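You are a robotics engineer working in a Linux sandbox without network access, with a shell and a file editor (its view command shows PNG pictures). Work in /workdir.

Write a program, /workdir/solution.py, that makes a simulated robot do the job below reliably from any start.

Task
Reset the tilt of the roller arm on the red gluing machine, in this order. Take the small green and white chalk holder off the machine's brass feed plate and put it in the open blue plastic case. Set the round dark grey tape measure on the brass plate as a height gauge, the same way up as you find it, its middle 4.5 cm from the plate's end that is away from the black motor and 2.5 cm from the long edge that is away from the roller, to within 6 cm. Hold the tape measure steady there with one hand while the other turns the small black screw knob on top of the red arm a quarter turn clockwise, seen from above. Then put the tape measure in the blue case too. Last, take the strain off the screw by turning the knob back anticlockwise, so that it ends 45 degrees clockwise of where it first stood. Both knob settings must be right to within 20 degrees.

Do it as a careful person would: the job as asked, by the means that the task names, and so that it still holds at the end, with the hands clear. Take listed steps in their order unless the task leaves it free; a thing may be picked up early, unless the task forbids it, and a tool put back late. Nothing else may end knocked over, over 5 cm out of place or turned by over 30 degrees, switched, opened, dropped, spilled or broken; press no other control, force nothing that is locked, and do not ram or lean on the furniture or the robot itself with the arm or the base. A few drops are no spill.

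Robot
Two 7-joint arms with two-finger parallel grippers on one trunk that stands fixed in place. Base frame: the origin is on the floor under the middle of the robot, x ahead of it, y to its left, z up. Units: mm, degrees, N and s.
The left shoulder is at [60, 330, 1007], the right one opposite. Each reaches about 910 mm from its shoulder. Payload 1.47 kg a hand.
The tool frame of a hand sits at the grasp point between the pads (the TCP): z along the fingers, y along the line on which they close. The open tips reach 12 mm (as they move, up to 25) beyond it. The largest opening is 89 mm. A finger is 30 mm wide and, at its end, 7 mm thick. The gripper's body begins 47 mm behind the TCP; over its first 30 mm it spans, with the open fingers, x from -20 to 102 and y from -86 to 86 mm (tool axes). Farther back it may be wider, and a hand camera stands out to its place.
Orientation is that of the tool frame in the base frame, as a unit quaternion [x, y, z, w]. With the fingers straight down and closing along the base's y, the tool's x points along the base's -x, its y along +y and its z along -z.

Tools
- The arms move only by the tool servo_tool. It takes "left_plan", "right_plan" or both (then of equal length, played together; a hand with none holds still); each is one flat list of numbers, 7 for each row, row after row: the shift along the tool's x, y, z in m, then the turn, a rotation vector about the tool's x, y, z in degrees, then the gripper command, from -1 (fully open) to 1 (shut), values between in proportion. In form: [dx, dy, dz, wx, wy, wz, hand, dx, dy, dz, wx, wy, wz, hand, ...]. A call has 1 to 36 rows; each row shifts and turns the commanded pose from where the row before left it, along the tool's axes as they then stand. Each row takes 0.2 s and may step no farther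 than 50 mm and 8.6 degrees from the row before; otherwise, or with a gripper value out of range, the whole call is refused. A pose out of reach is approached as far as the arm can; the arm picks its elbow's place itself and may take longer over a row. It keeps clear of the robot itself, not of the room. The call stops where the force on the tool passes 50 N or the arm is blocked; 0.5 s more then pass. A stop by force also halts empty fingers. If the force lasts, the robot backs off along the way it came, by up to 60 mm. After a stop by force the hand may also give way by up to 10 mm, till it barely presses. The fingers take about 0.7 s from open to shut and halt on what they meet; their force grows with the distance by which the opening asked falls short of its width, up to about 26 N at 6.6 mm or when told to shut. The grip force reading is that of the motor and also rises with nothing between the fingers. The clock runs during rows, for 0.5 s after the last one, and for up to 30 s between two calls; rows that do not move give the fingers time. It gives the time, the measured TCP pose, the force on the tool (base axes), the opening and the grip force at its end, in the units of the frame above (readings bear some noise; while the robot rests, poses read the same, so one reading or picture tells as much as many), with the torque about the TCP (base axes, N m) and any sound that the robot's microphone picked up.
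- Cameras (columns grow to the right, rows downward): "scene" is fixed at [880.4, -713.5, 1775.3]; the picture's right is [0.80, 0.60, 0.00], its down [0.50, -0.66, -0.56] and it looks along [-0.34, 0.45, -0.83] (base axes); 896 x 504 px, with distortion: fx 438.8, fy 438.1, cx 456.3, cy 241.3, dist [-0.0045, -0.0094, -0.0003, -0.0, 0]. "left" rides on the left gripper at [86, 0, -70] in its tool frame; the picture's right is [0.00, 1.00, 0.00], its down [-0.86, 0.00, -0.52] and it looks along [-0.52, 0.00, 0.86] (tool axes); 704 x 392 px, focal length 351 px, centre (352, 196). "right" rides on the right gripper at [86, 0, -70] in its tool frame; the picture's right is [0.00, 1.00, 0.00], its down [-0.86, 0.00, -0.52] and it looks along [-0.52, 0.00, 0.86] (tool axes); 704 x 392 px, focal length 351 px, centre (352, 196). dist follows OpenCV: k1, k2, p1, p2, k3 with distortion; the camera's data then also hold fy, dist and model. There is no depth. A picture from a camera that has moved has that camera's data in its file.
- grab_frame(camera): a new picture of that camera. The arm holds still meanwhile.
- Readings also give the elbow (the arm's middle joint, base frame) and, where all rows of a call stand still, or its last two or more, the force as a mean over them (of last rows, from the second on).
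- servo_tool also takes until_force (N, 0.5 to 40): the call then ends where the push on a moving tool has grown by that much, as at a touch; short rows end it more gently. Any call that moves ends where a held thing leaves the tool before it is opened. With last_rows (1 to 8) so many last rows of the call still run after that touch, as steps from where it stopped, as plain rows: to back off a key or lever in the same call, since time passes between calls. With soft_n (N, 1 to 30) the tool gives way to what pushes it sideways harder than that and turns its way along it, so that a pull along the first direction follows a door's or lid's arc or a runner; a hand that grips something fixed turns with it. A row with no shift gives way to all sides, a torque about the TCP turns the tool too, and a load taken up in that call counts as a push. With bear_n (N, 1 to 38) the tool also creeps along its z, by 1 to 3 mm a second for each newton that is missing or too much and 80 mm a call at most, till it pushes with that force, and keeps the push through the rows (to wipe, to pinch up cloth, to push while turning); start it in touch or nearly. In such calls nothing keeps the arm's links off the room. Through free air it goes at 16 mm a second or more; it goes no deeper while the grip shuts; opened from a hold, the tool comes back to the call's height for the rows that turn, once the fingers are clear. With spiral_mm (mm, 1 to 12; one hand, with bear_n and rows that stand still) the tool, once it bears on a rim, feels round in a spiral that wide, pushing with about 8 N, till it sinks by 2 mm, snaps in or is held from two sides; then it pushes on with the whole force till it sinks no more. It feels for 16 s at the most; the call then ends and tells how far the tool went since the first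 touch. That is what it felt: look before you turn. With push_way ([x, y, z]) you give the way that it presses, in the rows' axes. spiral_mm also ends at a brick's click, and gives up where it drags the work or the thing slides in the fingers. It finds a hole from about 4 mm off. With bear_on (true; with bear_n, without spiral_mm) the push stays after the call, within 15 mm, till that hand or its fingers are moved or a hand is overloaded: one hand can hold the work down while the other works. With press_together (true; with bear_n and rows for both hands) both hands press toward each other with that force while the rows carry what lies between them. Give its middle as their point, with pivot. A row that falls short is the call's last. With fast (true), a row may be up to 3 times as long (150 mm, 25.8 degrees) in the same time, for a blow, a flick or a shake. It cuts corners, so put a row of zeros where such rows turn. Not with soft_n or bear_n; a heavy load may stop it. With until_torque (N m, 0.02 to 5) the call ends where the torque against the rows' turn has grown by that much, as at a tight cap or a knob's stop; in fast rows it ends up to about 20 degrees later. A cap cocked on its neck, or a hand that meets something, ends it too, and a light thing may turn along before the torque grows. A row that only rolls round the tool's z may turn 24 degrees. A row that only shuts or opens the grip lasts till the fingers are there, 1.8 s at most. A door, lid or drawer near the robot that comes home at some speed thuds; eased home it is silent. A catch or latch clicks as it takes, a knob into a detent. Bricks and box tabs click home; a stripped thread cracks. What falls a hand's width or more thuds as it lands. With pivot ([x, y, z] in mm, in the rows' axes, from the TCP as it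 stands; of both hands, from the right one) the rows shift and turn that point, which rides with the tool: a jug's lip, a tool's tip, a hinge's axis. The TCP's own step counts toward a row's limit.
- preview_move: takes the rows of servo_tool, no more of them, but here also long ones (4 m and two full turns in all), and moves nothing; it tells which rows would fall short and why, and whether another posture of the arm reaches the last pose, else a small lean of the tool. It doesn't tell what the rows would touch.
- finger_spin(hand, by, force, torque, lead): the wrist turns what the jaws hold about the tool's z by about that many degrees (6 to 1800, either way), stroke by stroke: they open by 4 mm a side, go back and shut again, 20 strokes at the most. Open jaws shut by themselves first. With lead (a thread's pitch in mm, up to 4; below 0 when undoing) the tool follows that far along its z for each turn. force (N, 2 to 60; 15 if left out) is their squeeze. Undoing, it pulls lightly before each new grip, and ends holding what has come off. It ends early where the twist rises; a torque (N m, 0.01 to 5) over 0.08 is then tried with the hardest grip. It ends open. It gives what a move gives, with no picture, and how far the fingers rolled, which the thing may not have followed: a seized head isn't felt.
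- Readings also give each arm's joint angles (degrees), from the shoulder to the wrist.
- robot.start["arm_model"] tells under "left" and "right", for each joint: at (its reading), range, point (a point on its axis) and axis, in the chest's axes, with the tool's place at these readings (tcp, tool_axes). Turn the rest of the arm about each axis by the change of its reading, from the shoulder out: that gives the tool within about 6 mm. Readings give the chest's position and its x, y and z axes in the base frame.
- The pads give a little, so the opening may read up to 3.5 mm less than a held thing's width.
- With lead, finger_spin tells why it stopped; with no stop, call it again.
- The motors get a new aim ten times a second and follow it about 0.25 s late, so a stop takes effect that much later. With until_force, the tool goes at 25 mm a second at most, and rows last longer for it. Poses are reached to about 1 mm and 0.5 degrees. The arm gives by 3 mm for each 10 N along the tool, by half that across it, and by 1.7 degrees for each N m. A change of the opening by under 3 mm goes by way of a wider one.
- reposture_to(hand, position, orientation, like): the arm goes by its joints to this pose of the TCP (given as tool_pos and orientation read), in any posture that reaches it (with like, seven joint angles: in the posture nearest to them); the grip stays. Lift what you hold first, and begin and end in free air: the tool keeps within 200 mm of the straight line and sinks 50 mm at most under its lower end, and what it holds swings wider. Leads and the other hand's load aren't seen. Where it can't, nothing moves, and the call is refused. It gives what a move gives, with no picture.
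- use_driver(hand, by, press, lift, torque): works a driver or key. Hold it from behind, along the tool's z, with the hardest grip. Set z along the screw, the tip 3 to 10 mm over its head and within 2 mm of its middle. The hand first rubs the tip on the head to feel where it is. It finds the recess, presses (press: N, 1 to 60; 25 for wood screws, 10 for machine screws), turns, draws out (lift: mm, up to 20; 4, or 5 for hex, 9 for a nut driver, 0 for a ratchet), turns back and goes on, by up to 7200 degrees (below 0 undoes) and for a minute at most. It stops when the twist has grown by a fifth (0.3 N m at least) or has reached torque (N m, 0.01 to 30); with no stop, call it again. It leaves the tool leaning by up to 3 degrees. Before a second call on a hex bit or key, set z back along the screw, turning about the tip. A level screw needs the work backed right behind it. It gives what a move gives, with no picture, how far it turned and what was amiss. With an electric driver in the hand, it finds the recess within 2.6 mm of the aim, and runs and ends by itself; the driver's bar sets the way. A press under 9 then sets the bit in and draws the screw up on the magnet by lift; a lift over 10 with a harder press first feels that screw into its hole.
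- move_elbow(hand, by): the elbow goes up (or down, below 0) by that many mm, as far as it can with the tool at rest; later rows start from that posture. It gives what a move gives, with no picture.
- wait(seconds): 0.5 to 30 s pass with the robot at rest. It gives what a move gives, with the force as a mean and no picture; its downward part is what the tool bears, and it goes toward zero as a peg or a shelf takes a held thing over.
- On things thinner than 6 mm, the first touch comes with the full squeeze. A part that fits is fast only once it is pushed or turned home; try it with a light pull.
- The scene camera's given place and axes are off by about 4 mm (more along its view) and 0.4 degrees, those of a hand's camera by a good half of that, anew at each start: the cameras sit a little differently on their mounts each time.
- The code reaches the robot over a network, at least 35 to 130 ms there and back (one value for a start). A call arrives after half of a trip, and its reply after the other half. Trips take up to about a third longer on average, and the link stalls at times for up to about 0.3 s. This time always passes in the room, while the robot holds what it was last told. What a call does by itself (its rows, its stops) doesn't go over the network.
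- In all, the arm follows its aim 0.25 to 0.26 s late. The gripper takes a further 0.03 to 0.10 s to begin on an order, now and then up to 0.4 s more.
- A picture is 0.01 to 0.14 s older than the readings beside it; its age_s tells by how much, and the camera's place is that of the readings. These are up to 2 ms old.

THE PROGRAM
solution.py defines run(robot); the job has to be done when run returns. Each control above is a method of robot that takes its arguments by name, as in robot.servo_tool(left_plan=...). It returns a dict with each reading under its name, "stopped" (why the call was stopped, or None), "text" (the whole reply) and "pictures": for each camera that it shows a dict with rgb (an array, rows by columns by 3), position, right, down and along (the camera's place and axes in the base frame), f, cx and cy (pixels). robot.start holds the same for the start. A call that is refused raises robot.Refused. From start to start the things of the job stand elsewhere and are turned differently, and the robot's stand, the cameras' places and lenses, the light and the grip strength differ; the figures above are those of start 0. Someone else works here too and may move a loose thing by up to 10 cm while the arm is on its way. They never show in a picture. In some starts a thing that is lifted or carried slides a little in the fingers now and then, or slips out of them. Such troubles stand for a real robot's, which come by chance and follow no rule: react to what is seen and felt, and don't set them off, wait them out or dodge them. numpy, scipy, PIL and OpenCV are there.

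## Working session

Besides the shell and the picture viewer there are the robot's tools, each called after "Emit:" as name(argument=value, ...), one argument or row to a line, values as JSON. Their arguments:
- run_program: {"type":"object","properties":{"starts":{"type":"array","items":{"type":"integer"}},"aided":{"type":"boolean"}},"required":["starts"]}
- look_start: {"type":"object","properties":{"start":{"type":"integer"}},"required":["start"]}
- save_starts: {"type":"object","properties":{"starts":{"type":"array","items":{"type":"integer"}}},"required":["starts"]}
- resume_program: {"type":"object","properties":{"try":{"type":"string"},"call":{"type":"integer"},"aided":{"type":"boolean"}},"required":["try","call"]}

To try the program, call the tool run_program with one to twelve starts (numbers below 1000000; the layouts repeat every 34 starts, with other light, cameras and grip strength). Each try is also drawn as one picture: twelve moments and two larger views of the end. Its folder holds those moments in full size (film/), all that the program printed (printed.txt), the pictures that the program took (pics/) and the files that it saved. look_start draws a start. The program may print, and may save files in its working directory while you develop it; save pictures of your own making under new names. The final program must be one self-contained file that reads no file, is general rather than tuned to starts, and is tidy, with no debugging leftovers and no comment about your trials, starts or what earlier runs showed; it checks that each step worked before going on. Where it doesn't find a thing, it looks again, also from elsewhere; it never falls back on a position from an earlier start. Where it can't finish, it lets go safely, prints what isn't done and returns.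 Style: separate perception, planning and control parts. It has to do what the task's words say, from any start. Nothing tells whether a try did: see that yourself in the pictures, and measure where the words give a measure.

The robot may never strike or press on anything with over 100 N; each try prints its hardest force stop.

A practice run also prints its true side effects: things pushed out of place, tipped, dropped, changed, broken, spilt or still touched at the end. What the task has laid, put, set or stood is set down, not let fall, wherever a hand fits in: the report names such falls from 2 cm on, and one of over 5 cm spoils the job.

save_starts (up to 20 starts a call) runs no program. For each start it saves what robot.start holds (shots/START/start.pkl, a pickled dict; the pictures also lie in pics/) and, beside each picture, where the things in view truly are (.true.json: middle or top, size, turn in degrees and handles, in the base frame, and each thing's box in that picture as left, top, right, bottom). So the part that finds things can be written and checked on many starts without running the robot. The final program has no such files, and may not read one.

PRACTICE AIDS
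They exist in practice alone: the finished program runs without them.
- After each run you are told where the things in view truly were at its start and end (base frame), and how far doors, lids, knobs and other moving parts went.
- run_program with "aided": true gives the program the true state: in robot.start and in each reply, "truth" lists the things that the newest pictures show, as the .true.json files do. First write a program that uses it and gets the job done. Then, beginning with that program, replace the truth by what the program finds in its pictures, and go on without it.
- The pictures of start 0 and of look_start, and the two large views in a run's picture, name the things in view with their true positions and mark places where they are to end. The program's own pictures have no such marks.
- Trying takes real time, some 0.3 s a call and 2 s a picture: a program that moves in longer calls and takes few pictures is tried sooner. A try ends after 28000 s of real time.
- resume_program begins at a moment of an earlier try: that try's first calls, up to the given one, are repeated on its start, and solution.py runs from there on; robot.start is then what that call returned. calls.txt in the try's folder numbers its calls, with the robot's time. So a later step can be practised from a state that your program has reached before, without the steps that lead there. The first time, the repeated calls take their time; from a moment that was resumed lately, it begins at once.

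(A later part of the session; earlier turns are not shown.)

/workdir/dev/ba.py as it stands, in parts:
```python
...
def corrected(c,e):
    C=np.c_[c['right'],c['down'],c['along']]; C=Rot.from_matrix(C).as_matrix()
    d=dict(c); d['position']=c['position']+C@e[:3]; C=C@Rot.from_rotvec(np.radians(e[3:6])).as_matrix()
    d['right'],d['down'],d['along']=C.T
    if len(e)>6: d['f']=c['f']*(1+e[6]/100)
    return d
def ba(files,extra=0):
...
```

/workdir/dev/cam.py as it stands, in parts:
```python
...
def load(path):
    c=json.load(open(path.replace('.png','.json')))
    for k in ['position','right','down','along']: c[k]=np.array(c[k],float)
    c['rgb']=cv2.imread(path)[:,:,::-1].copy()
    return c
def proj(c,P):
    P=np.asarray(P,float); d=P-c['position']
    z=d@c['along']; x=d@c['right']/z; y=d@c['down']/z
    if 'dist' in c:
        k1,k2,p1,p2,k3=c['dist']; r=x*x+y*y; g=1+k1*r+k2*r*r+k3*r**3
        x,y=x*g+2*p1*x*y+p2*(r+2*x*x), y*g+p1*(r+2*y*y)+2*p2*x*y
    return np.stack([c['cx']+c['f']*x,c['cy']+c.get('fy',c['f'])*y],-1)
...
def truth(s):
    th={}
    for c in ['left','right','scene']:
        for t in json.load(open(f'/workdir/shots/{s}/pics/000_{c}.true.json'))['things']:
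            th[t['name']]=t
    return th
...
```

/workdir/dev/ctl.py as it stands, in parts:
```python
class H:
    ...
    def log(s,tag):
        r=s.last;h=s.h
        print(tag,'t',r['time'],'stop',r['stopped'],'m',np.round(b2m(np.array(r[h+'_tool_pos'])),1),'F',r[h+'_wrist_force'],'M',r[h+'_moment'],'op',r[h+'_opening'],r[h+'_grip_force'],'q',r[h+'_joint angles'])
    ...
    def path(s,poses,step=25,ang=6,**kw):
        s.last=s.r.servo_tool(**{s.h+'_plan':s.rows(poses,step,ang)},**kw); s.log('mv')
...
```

View /workdir/dev/m0.png

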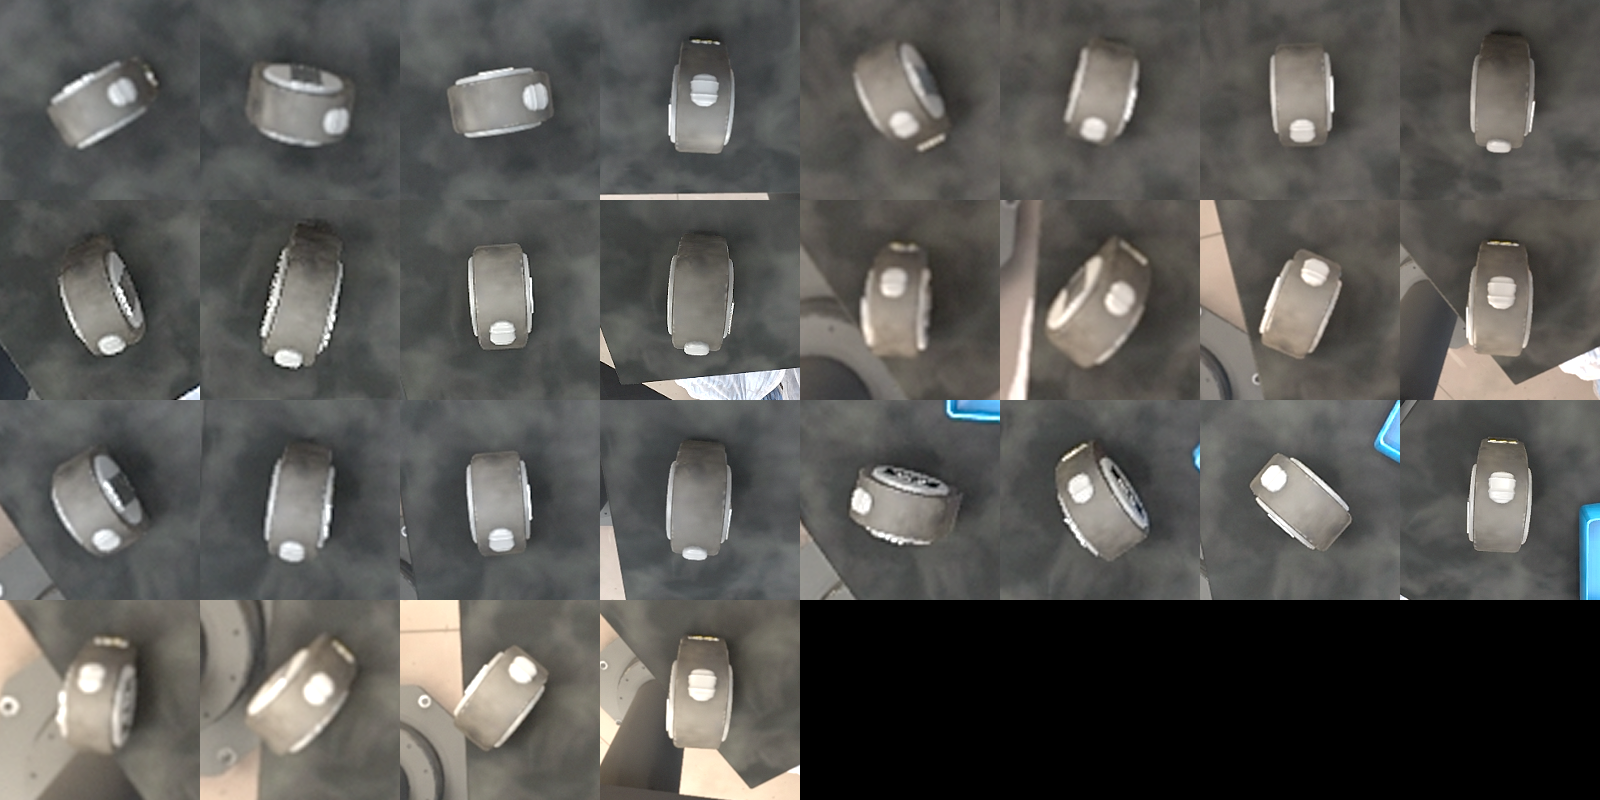

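View /workdir/dev/m1.png

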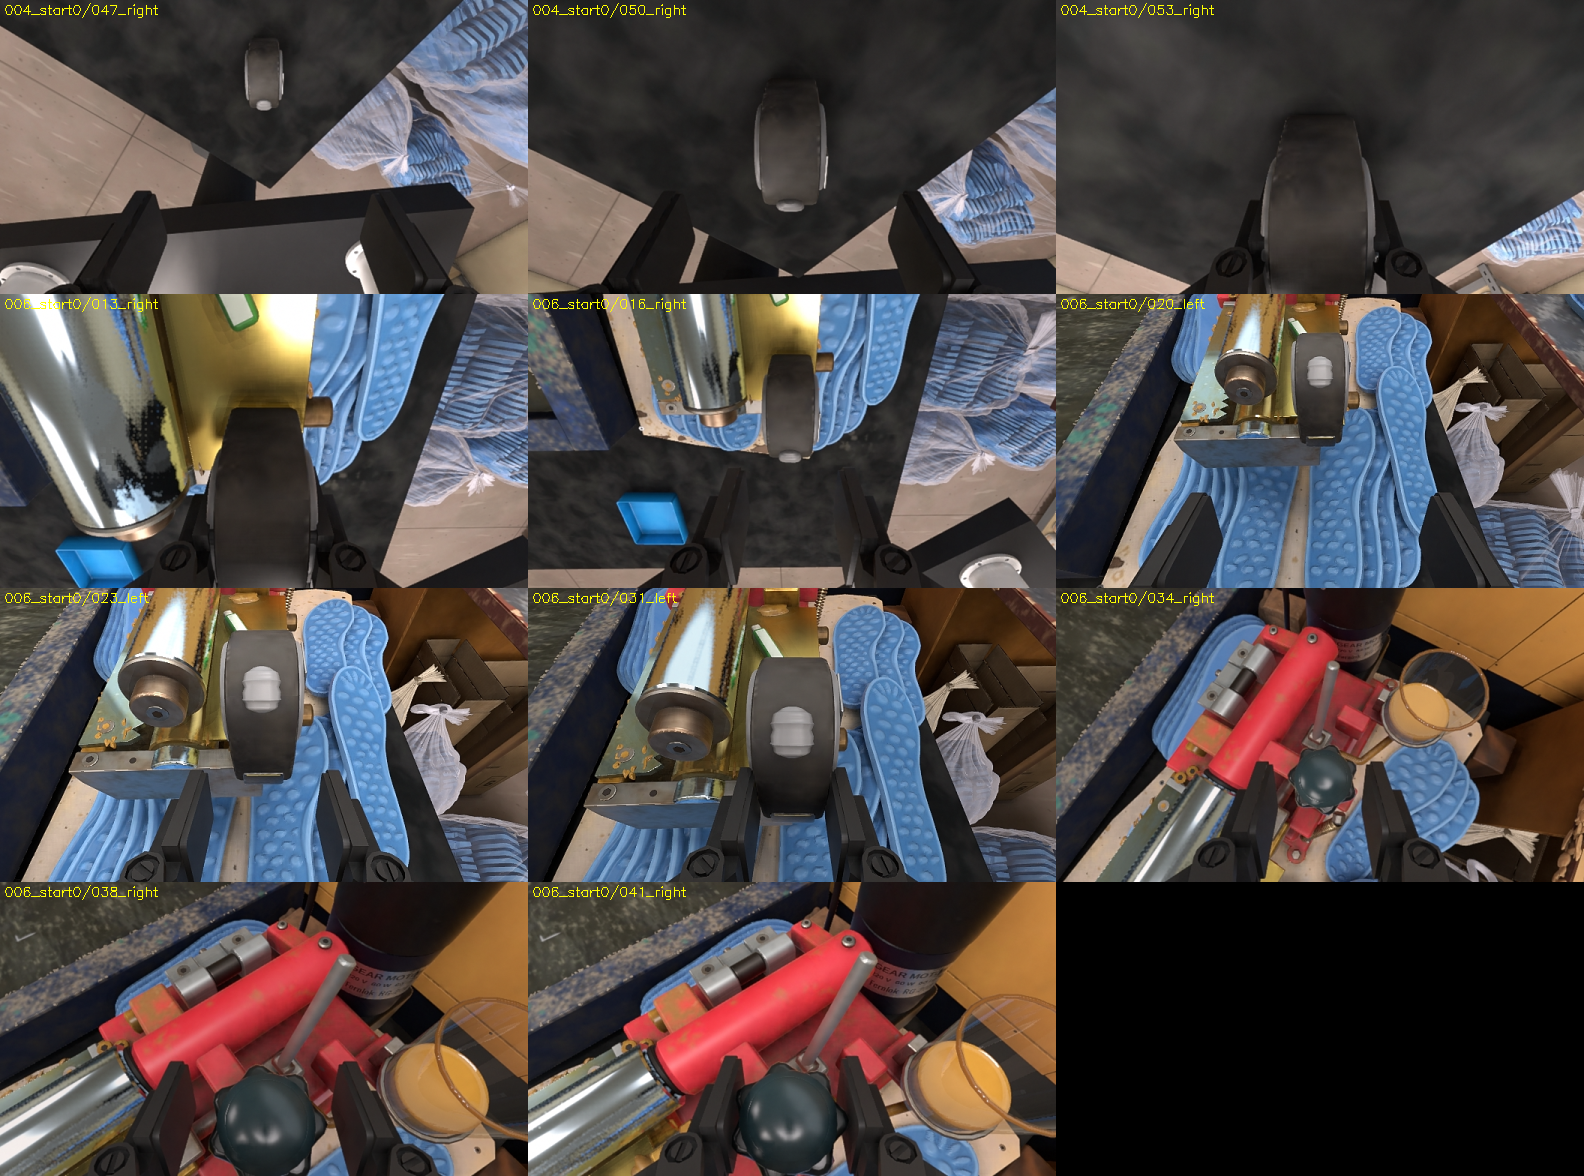

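```bash
cd /workdir; cat > dev/shape.py <<'EOF'
import sys,glob,json,pickle,os; sys.path.insert(0,'/workdir/dev')
from ba import *
runs=['009_start22']+['010_start%d'%s for s in (23,12,33,8,20,59)]
if not os.path.exists('dev/mounts.pkl'):
    M={}
    for r in runs:
        fs=sorted(glob.glob(f'runs/{r}/pics/*_right.png'))[1:]; M[r]=ba(fs[:8])
    pickle.dump(M,open('dev/mounts.pkl','wb'))
M=pickle.load(open('dev/mounts.pkl','rb'))
def plane(c,o,a,b,ra,rb,s=5,gain=True):
    A,B=np.meshgrid(np.arange(ra[0],ra[1],1/s),np.arange(rb[1],rb[0],-1/s))
    uv=proj(c,o+A[...,None]*a+B[...,None]*b).astype(np.float32)-.5
    im=cv2.remap(c['rgb'],uv[...,0],uv[...,1],cv2.INTER_CUBIC)[:,:,::-1].copy()
    if gain: im=np.clip((im/255.)**.7*330,0,255).astype(np.uint8)
    for x in range(-60,61,10):
        for y in range(-60,61,10):
            cv2.drawMarker(im,(int((x-ra[0])*s),int((rb[1]-y)*s)),(0,0,255) if x==y==0 else (255,0,255),0,8 if x==y==0 else 3)
    return im
if __name__=='__main__':
    rows=[]
    for name,i,dz,g in (('tape measure',8,22,True),('chalk holder',10,5.5,False)):
        row=[]
        for r in runs[:4]:
            fs=sorted(glob.glob(f'runs/{r}/pics/*_right.png'))[1:]; log=json.load(open(f'runs/{r}/log.json'))
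            t=log[-1][4][name]; y=np.radians(t['yaw']); a=np.array([np.cos(y),np.sin(y),0]); b=np.array([-a[1],a[0],0])
            row.append(plane(corrected(load(fs[i]),M[r]),np.array(t['centre'])+[0,0,dz],a,b,(-45,45),(-25,25),4.5,g))
        rows.append(np.hstack(row))
    row=[]
    for r in runs[:4]:
        fs=sorted(glob.glob(f'runs/{r}/pics/*_right.png'))[1:]; log=json.load(open(f'runs/{r}/log.json'))
        t=log[-1][4]['blue case']; y=np.radians(t['yaw']); a=np.array([np.cos(y),np.sin(y),0]); b=np.array([-a[1],a[0],0])
        row.append(plane(corrected(load(fs[7]),M[r]),np.array(t['top'])+[0,0,22],a,b,(-67.5,67.5),(-67.5,67.5),3,False))
    rows.append(np.hstack(row)); print(t)
    row=[]; t=truth(0)['tape measure']; print(t); y=np.radians(t['yaw']); a=np.array([np.cos(y),np.sin(y),0]); b=np.array([-a[1],a[0],0])
    for f in sorted(glob.glob('runs/004_start0/pics/*_left.png'))[1:5]:
        c=load(f); sg=np.sign((c['position']-t['centre'])@b)
        row.append(plane(c,np.array(t['centre'])+sg*b*13,a,np.array([0,0,1.]),(-45,45),(-45,45),4.5))
    rows.append(np.hstack(row))
    cv2.imwrite('dev/m0.png',np.vstack([r[:,:1620] for r in rows]))
EOF
python dev/shape.py
```

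```text
21 1468 med before 0.4865007785902358 after 0.2019600926465609 [-0.03 -0.97  0.29  0.04 -0.05  0.12] [0.15 0.16 0.23 0.02 0.01 0.01]
20 1166 med before 0.7520929019403333 after 0.15905776985303405 [ 0.41  0.61  3.12 -0.14 -0.15  0.11] [0.16 0.15 0.22 0.02 0.02 0.01]
22 1335 med before 0.6546290709790709 after 0.29182091440004554 [ 1.12 -1.77  1.54  0.02  0.03 -0.04] [0.18 0.19 0.22 0.02 0.02 0.01]
21 1679 med before 0.36355765817773883 after 0.22387608158785308 [ 1.27  2.15 -1.64  0.19 -0.19 -0.16] [0.15 0.15 0.23 0.02 0.02 0.01]
20 1471 med before 1.025625754934842 after 0.21990733373932758 [-1.88  1.46 -2.6  -0.22  0.09 -0.07] [0.15 0.16 0.2  0.02 0.01 0.01]
19 1512 med before 1.039980249221487 after 0.2386443732318808 [-0.31 -3.69  0.82 -0.04  0.09 -0.29] [0.16 0.17 0.26 0.02 0.02 0.01]
20 1308 med before 0.5510052957207551 after 0.22887297539961882 [ 2.24  0.18 -2.31  0.15 -0.29  0.13] [0.16 0.16 0.21 0.02 0.02 0.01]
{'name': 'blue case', 'top': [521.0, 59.0, 724.0], 'size': [96.0, 113.0], 'yaw': -102.0}
{'name': 'tape measure', 'centre': [412.0, -163.0, 753.0], 'size': [72.0, 32.0, 67.0], 'yaw': 173.0, 'tilt': 1, 'foot_top_z': [720.0, 787.0], 'box': [431, 222, 456, 251]}
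```

View /workdir/dev/m0.png

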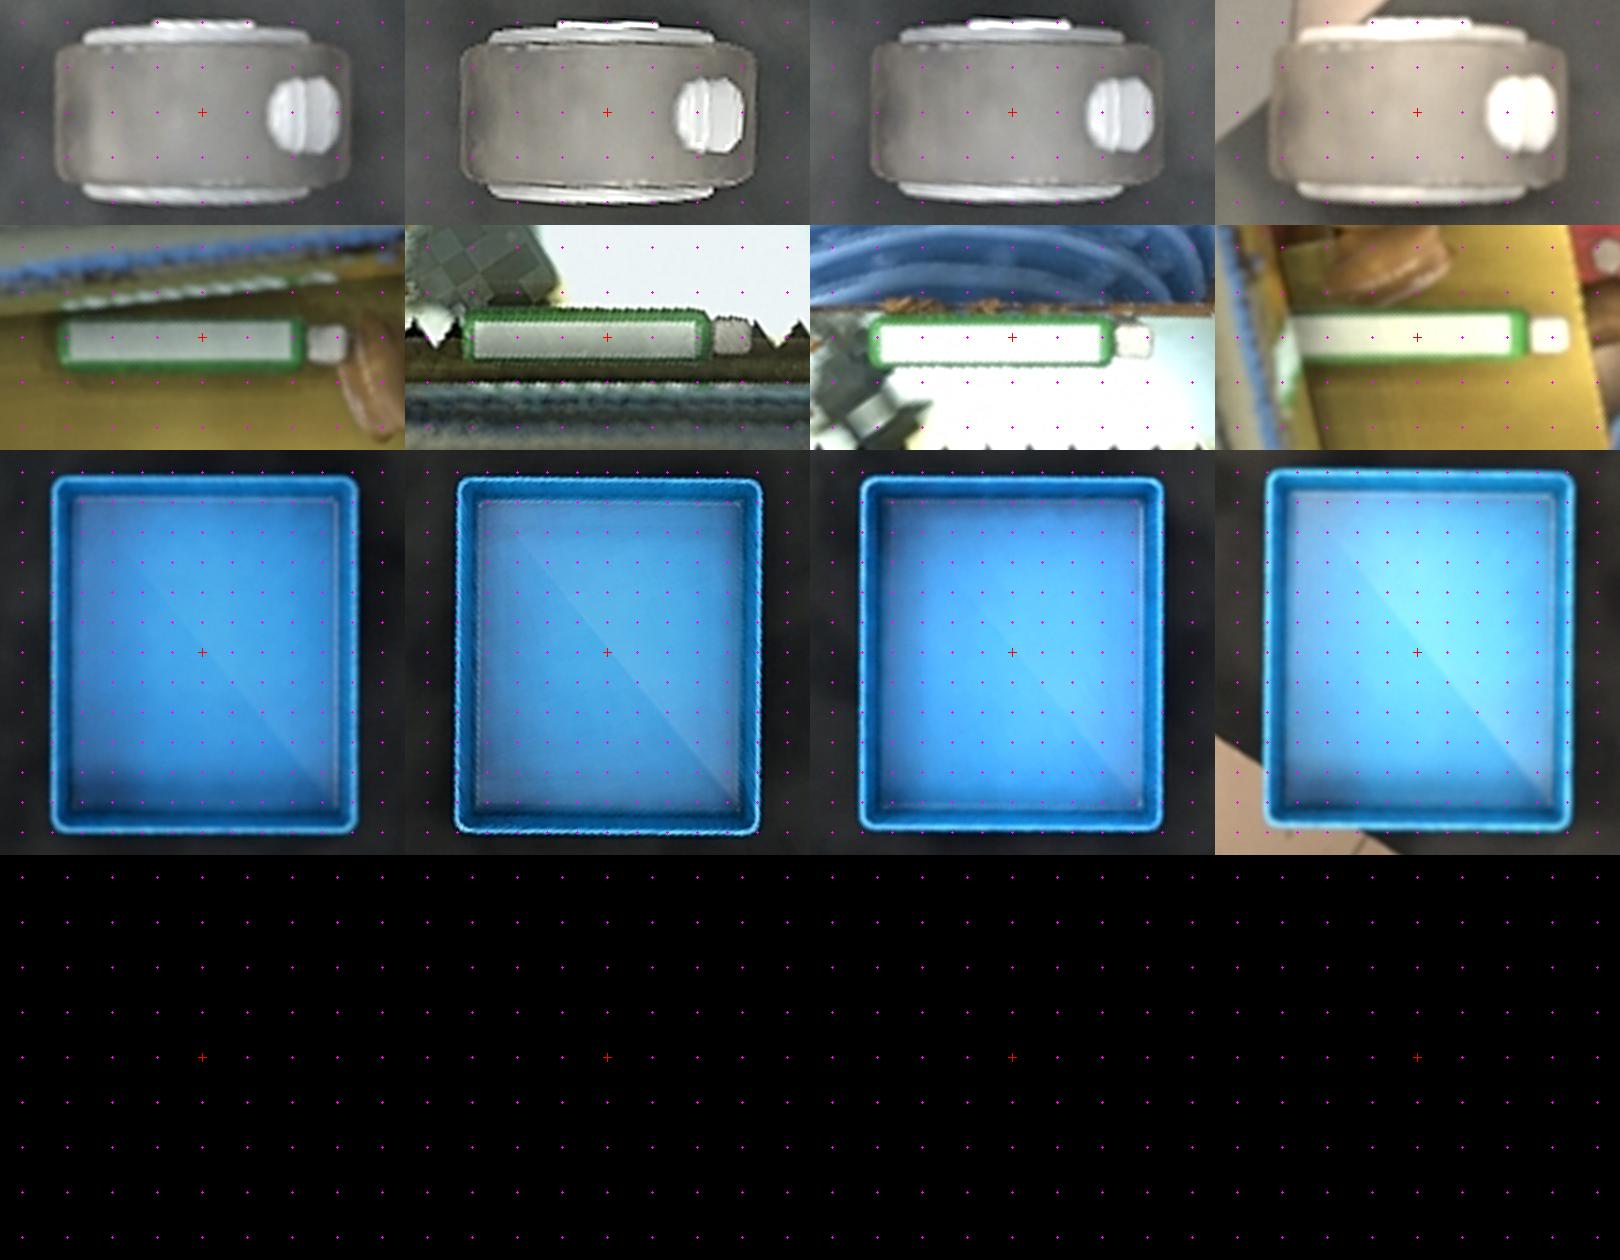

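```bash
cd /workdir
cat > dev/build.sh <<'EOF'
cd /workdir; cat dev/p1_shapes.py dev/p2_perception.py dev/p3_planning.py dev/p4_control.py dev/p5_job.py > solution.py 2>/dev/null
EOF
python - <<'EOF'
import pickle,numpy as np
s=pickle.load(open('/workdir/shots/0/start.pkl','rb'))
print(s['arm_model']['right']); print(s['pictures']['right'].keys(), s['pictures']['scene'].keys())
EOF
cat > dev/btn.py <<'EOF'
import sys; sys.path.insert(0,'/workdir/dev')
from shape import *
from scipy.optimize import minimize
V_=[]
for r in runs:
    fs=sorted(glob.glob(f'runs/{r}/pics/*_right.png'))[1:]; log=json.load(open(f'runs/{r}/log.json'))
    t=log[-1][4]['tape measure']; y=np.radians(t['yaw']); R=np.array([[np.cos(y),-np.sin(y),0],[np.sin(y),np.cos(y),0],[0,0,1]])
    for i in (5,6,8,9):
        c=corrected(load(fs[i]),M[r]); c['position']=R.T@(c['position']-np.array(t['centre'])-[0,0,.5])
        for k in ('right','down','along'): c[k]=R.T@c[k]
        c['g']=np.log(cv2.GaussianBlur(c['rgb'].astype(np.float32).mean(2),(0,0),.7)+5); V_.append(c)
# slices: mean and spread of log brightness over the views
ims=[]
for y in (0,-10,-16,-17.5,16,17.5):
    X,Z=np.meshgrid(np.arange(-45,45,1/3.),np.arange(45,-45,-1/3.)); S=[]
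    for c in V_:
        uv=proj(c,np.stack([X,X*0+y,Z],-1)).astype(np.float32)-.5
        o=proj(c,np.array([[0,0,33.]])).astype(np.float32)-.5
        S.append(cv2.remap(c['g'],uv[...,0],uv[...,1],cv2.INTER_LINEAR)-cv2.remap(c['g'],o[None,:,0],o[None,:,1],cv2.INTER_LINEAR)[0,0])
    im=np.clip(128+130*np.median(S,0),0,255).astype(np.uint8); im=cv2.cvtColor(im,cv2.COLOR_GRAY2BGR)
    for x in range(-40,41,10):
        for z in range(-40,41,10): cv2.drawMarker(im,(int((x+45)*3),int((45-z)*3)),(0,0,255),0,3)
    ims.append(im)
a=np.hstack(ims)
b=np.hstack([cv2.resize(cv2.imread(f),(540,301)) for f in sorted(glob.glob('runs/004_start0/pics/*_left.png'))[1:4]])
cv2.imwrite('dev/m0.png',np.vstack([a,b]))
EOF
python dev/btn.py
```

```text
{'at': [50.85, -28.17, -7.9, 79.43, -4.77, 128.42, -139.12], 'range': [[-175.0, 175.0], [-116.0, 118.0], [-175.0, 175.0], [-3.0, 181.0], [-175.0, 175.0], [-95.0, 178.0], [-175.0, 175.0]], 'point': [[60.0, -330.0, 0.0], [60.0, -330.0, 0.0], [-27.3, -437.3, 258.3], [7.2, -406.3, 282.8], [177.9, -266.8, 556.2], [177.9, -266.8, 556.2], [235.4, -217.1, 459.2]], 'axis': [[0.0, 0.0, 1.0], [-0.7755, 0.6314, 0.0], [-0.2981, -0.3661, 0.8815], [-0.6916, 0.7194, 0.0649], [0.5921, 0.5131, 0.6214], [-0.6547, 0.7559, -0.0003], [0.0002, -0.0002, -1.0]], 'slides': [False, False, False, False, False, False, False], 'tcp': [235.4, -217.1, 309.4], 'tool_axes': [[-1.0, -0.0003, -0.0002], [-0.0003, 1.0, -0.0002], [0.0002, -0.0002, -1.0]]}
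dict_keys(['position', 'right', 'down', 'along', 'f', 'cx', 'cy', 'age_s', 'rgb']) dict_keys(['position', 'right', 'down', 'along', 'f', 'cx', 'cy', 'fy', 'dist', 'model', 'age_s', 'rgb'])
```

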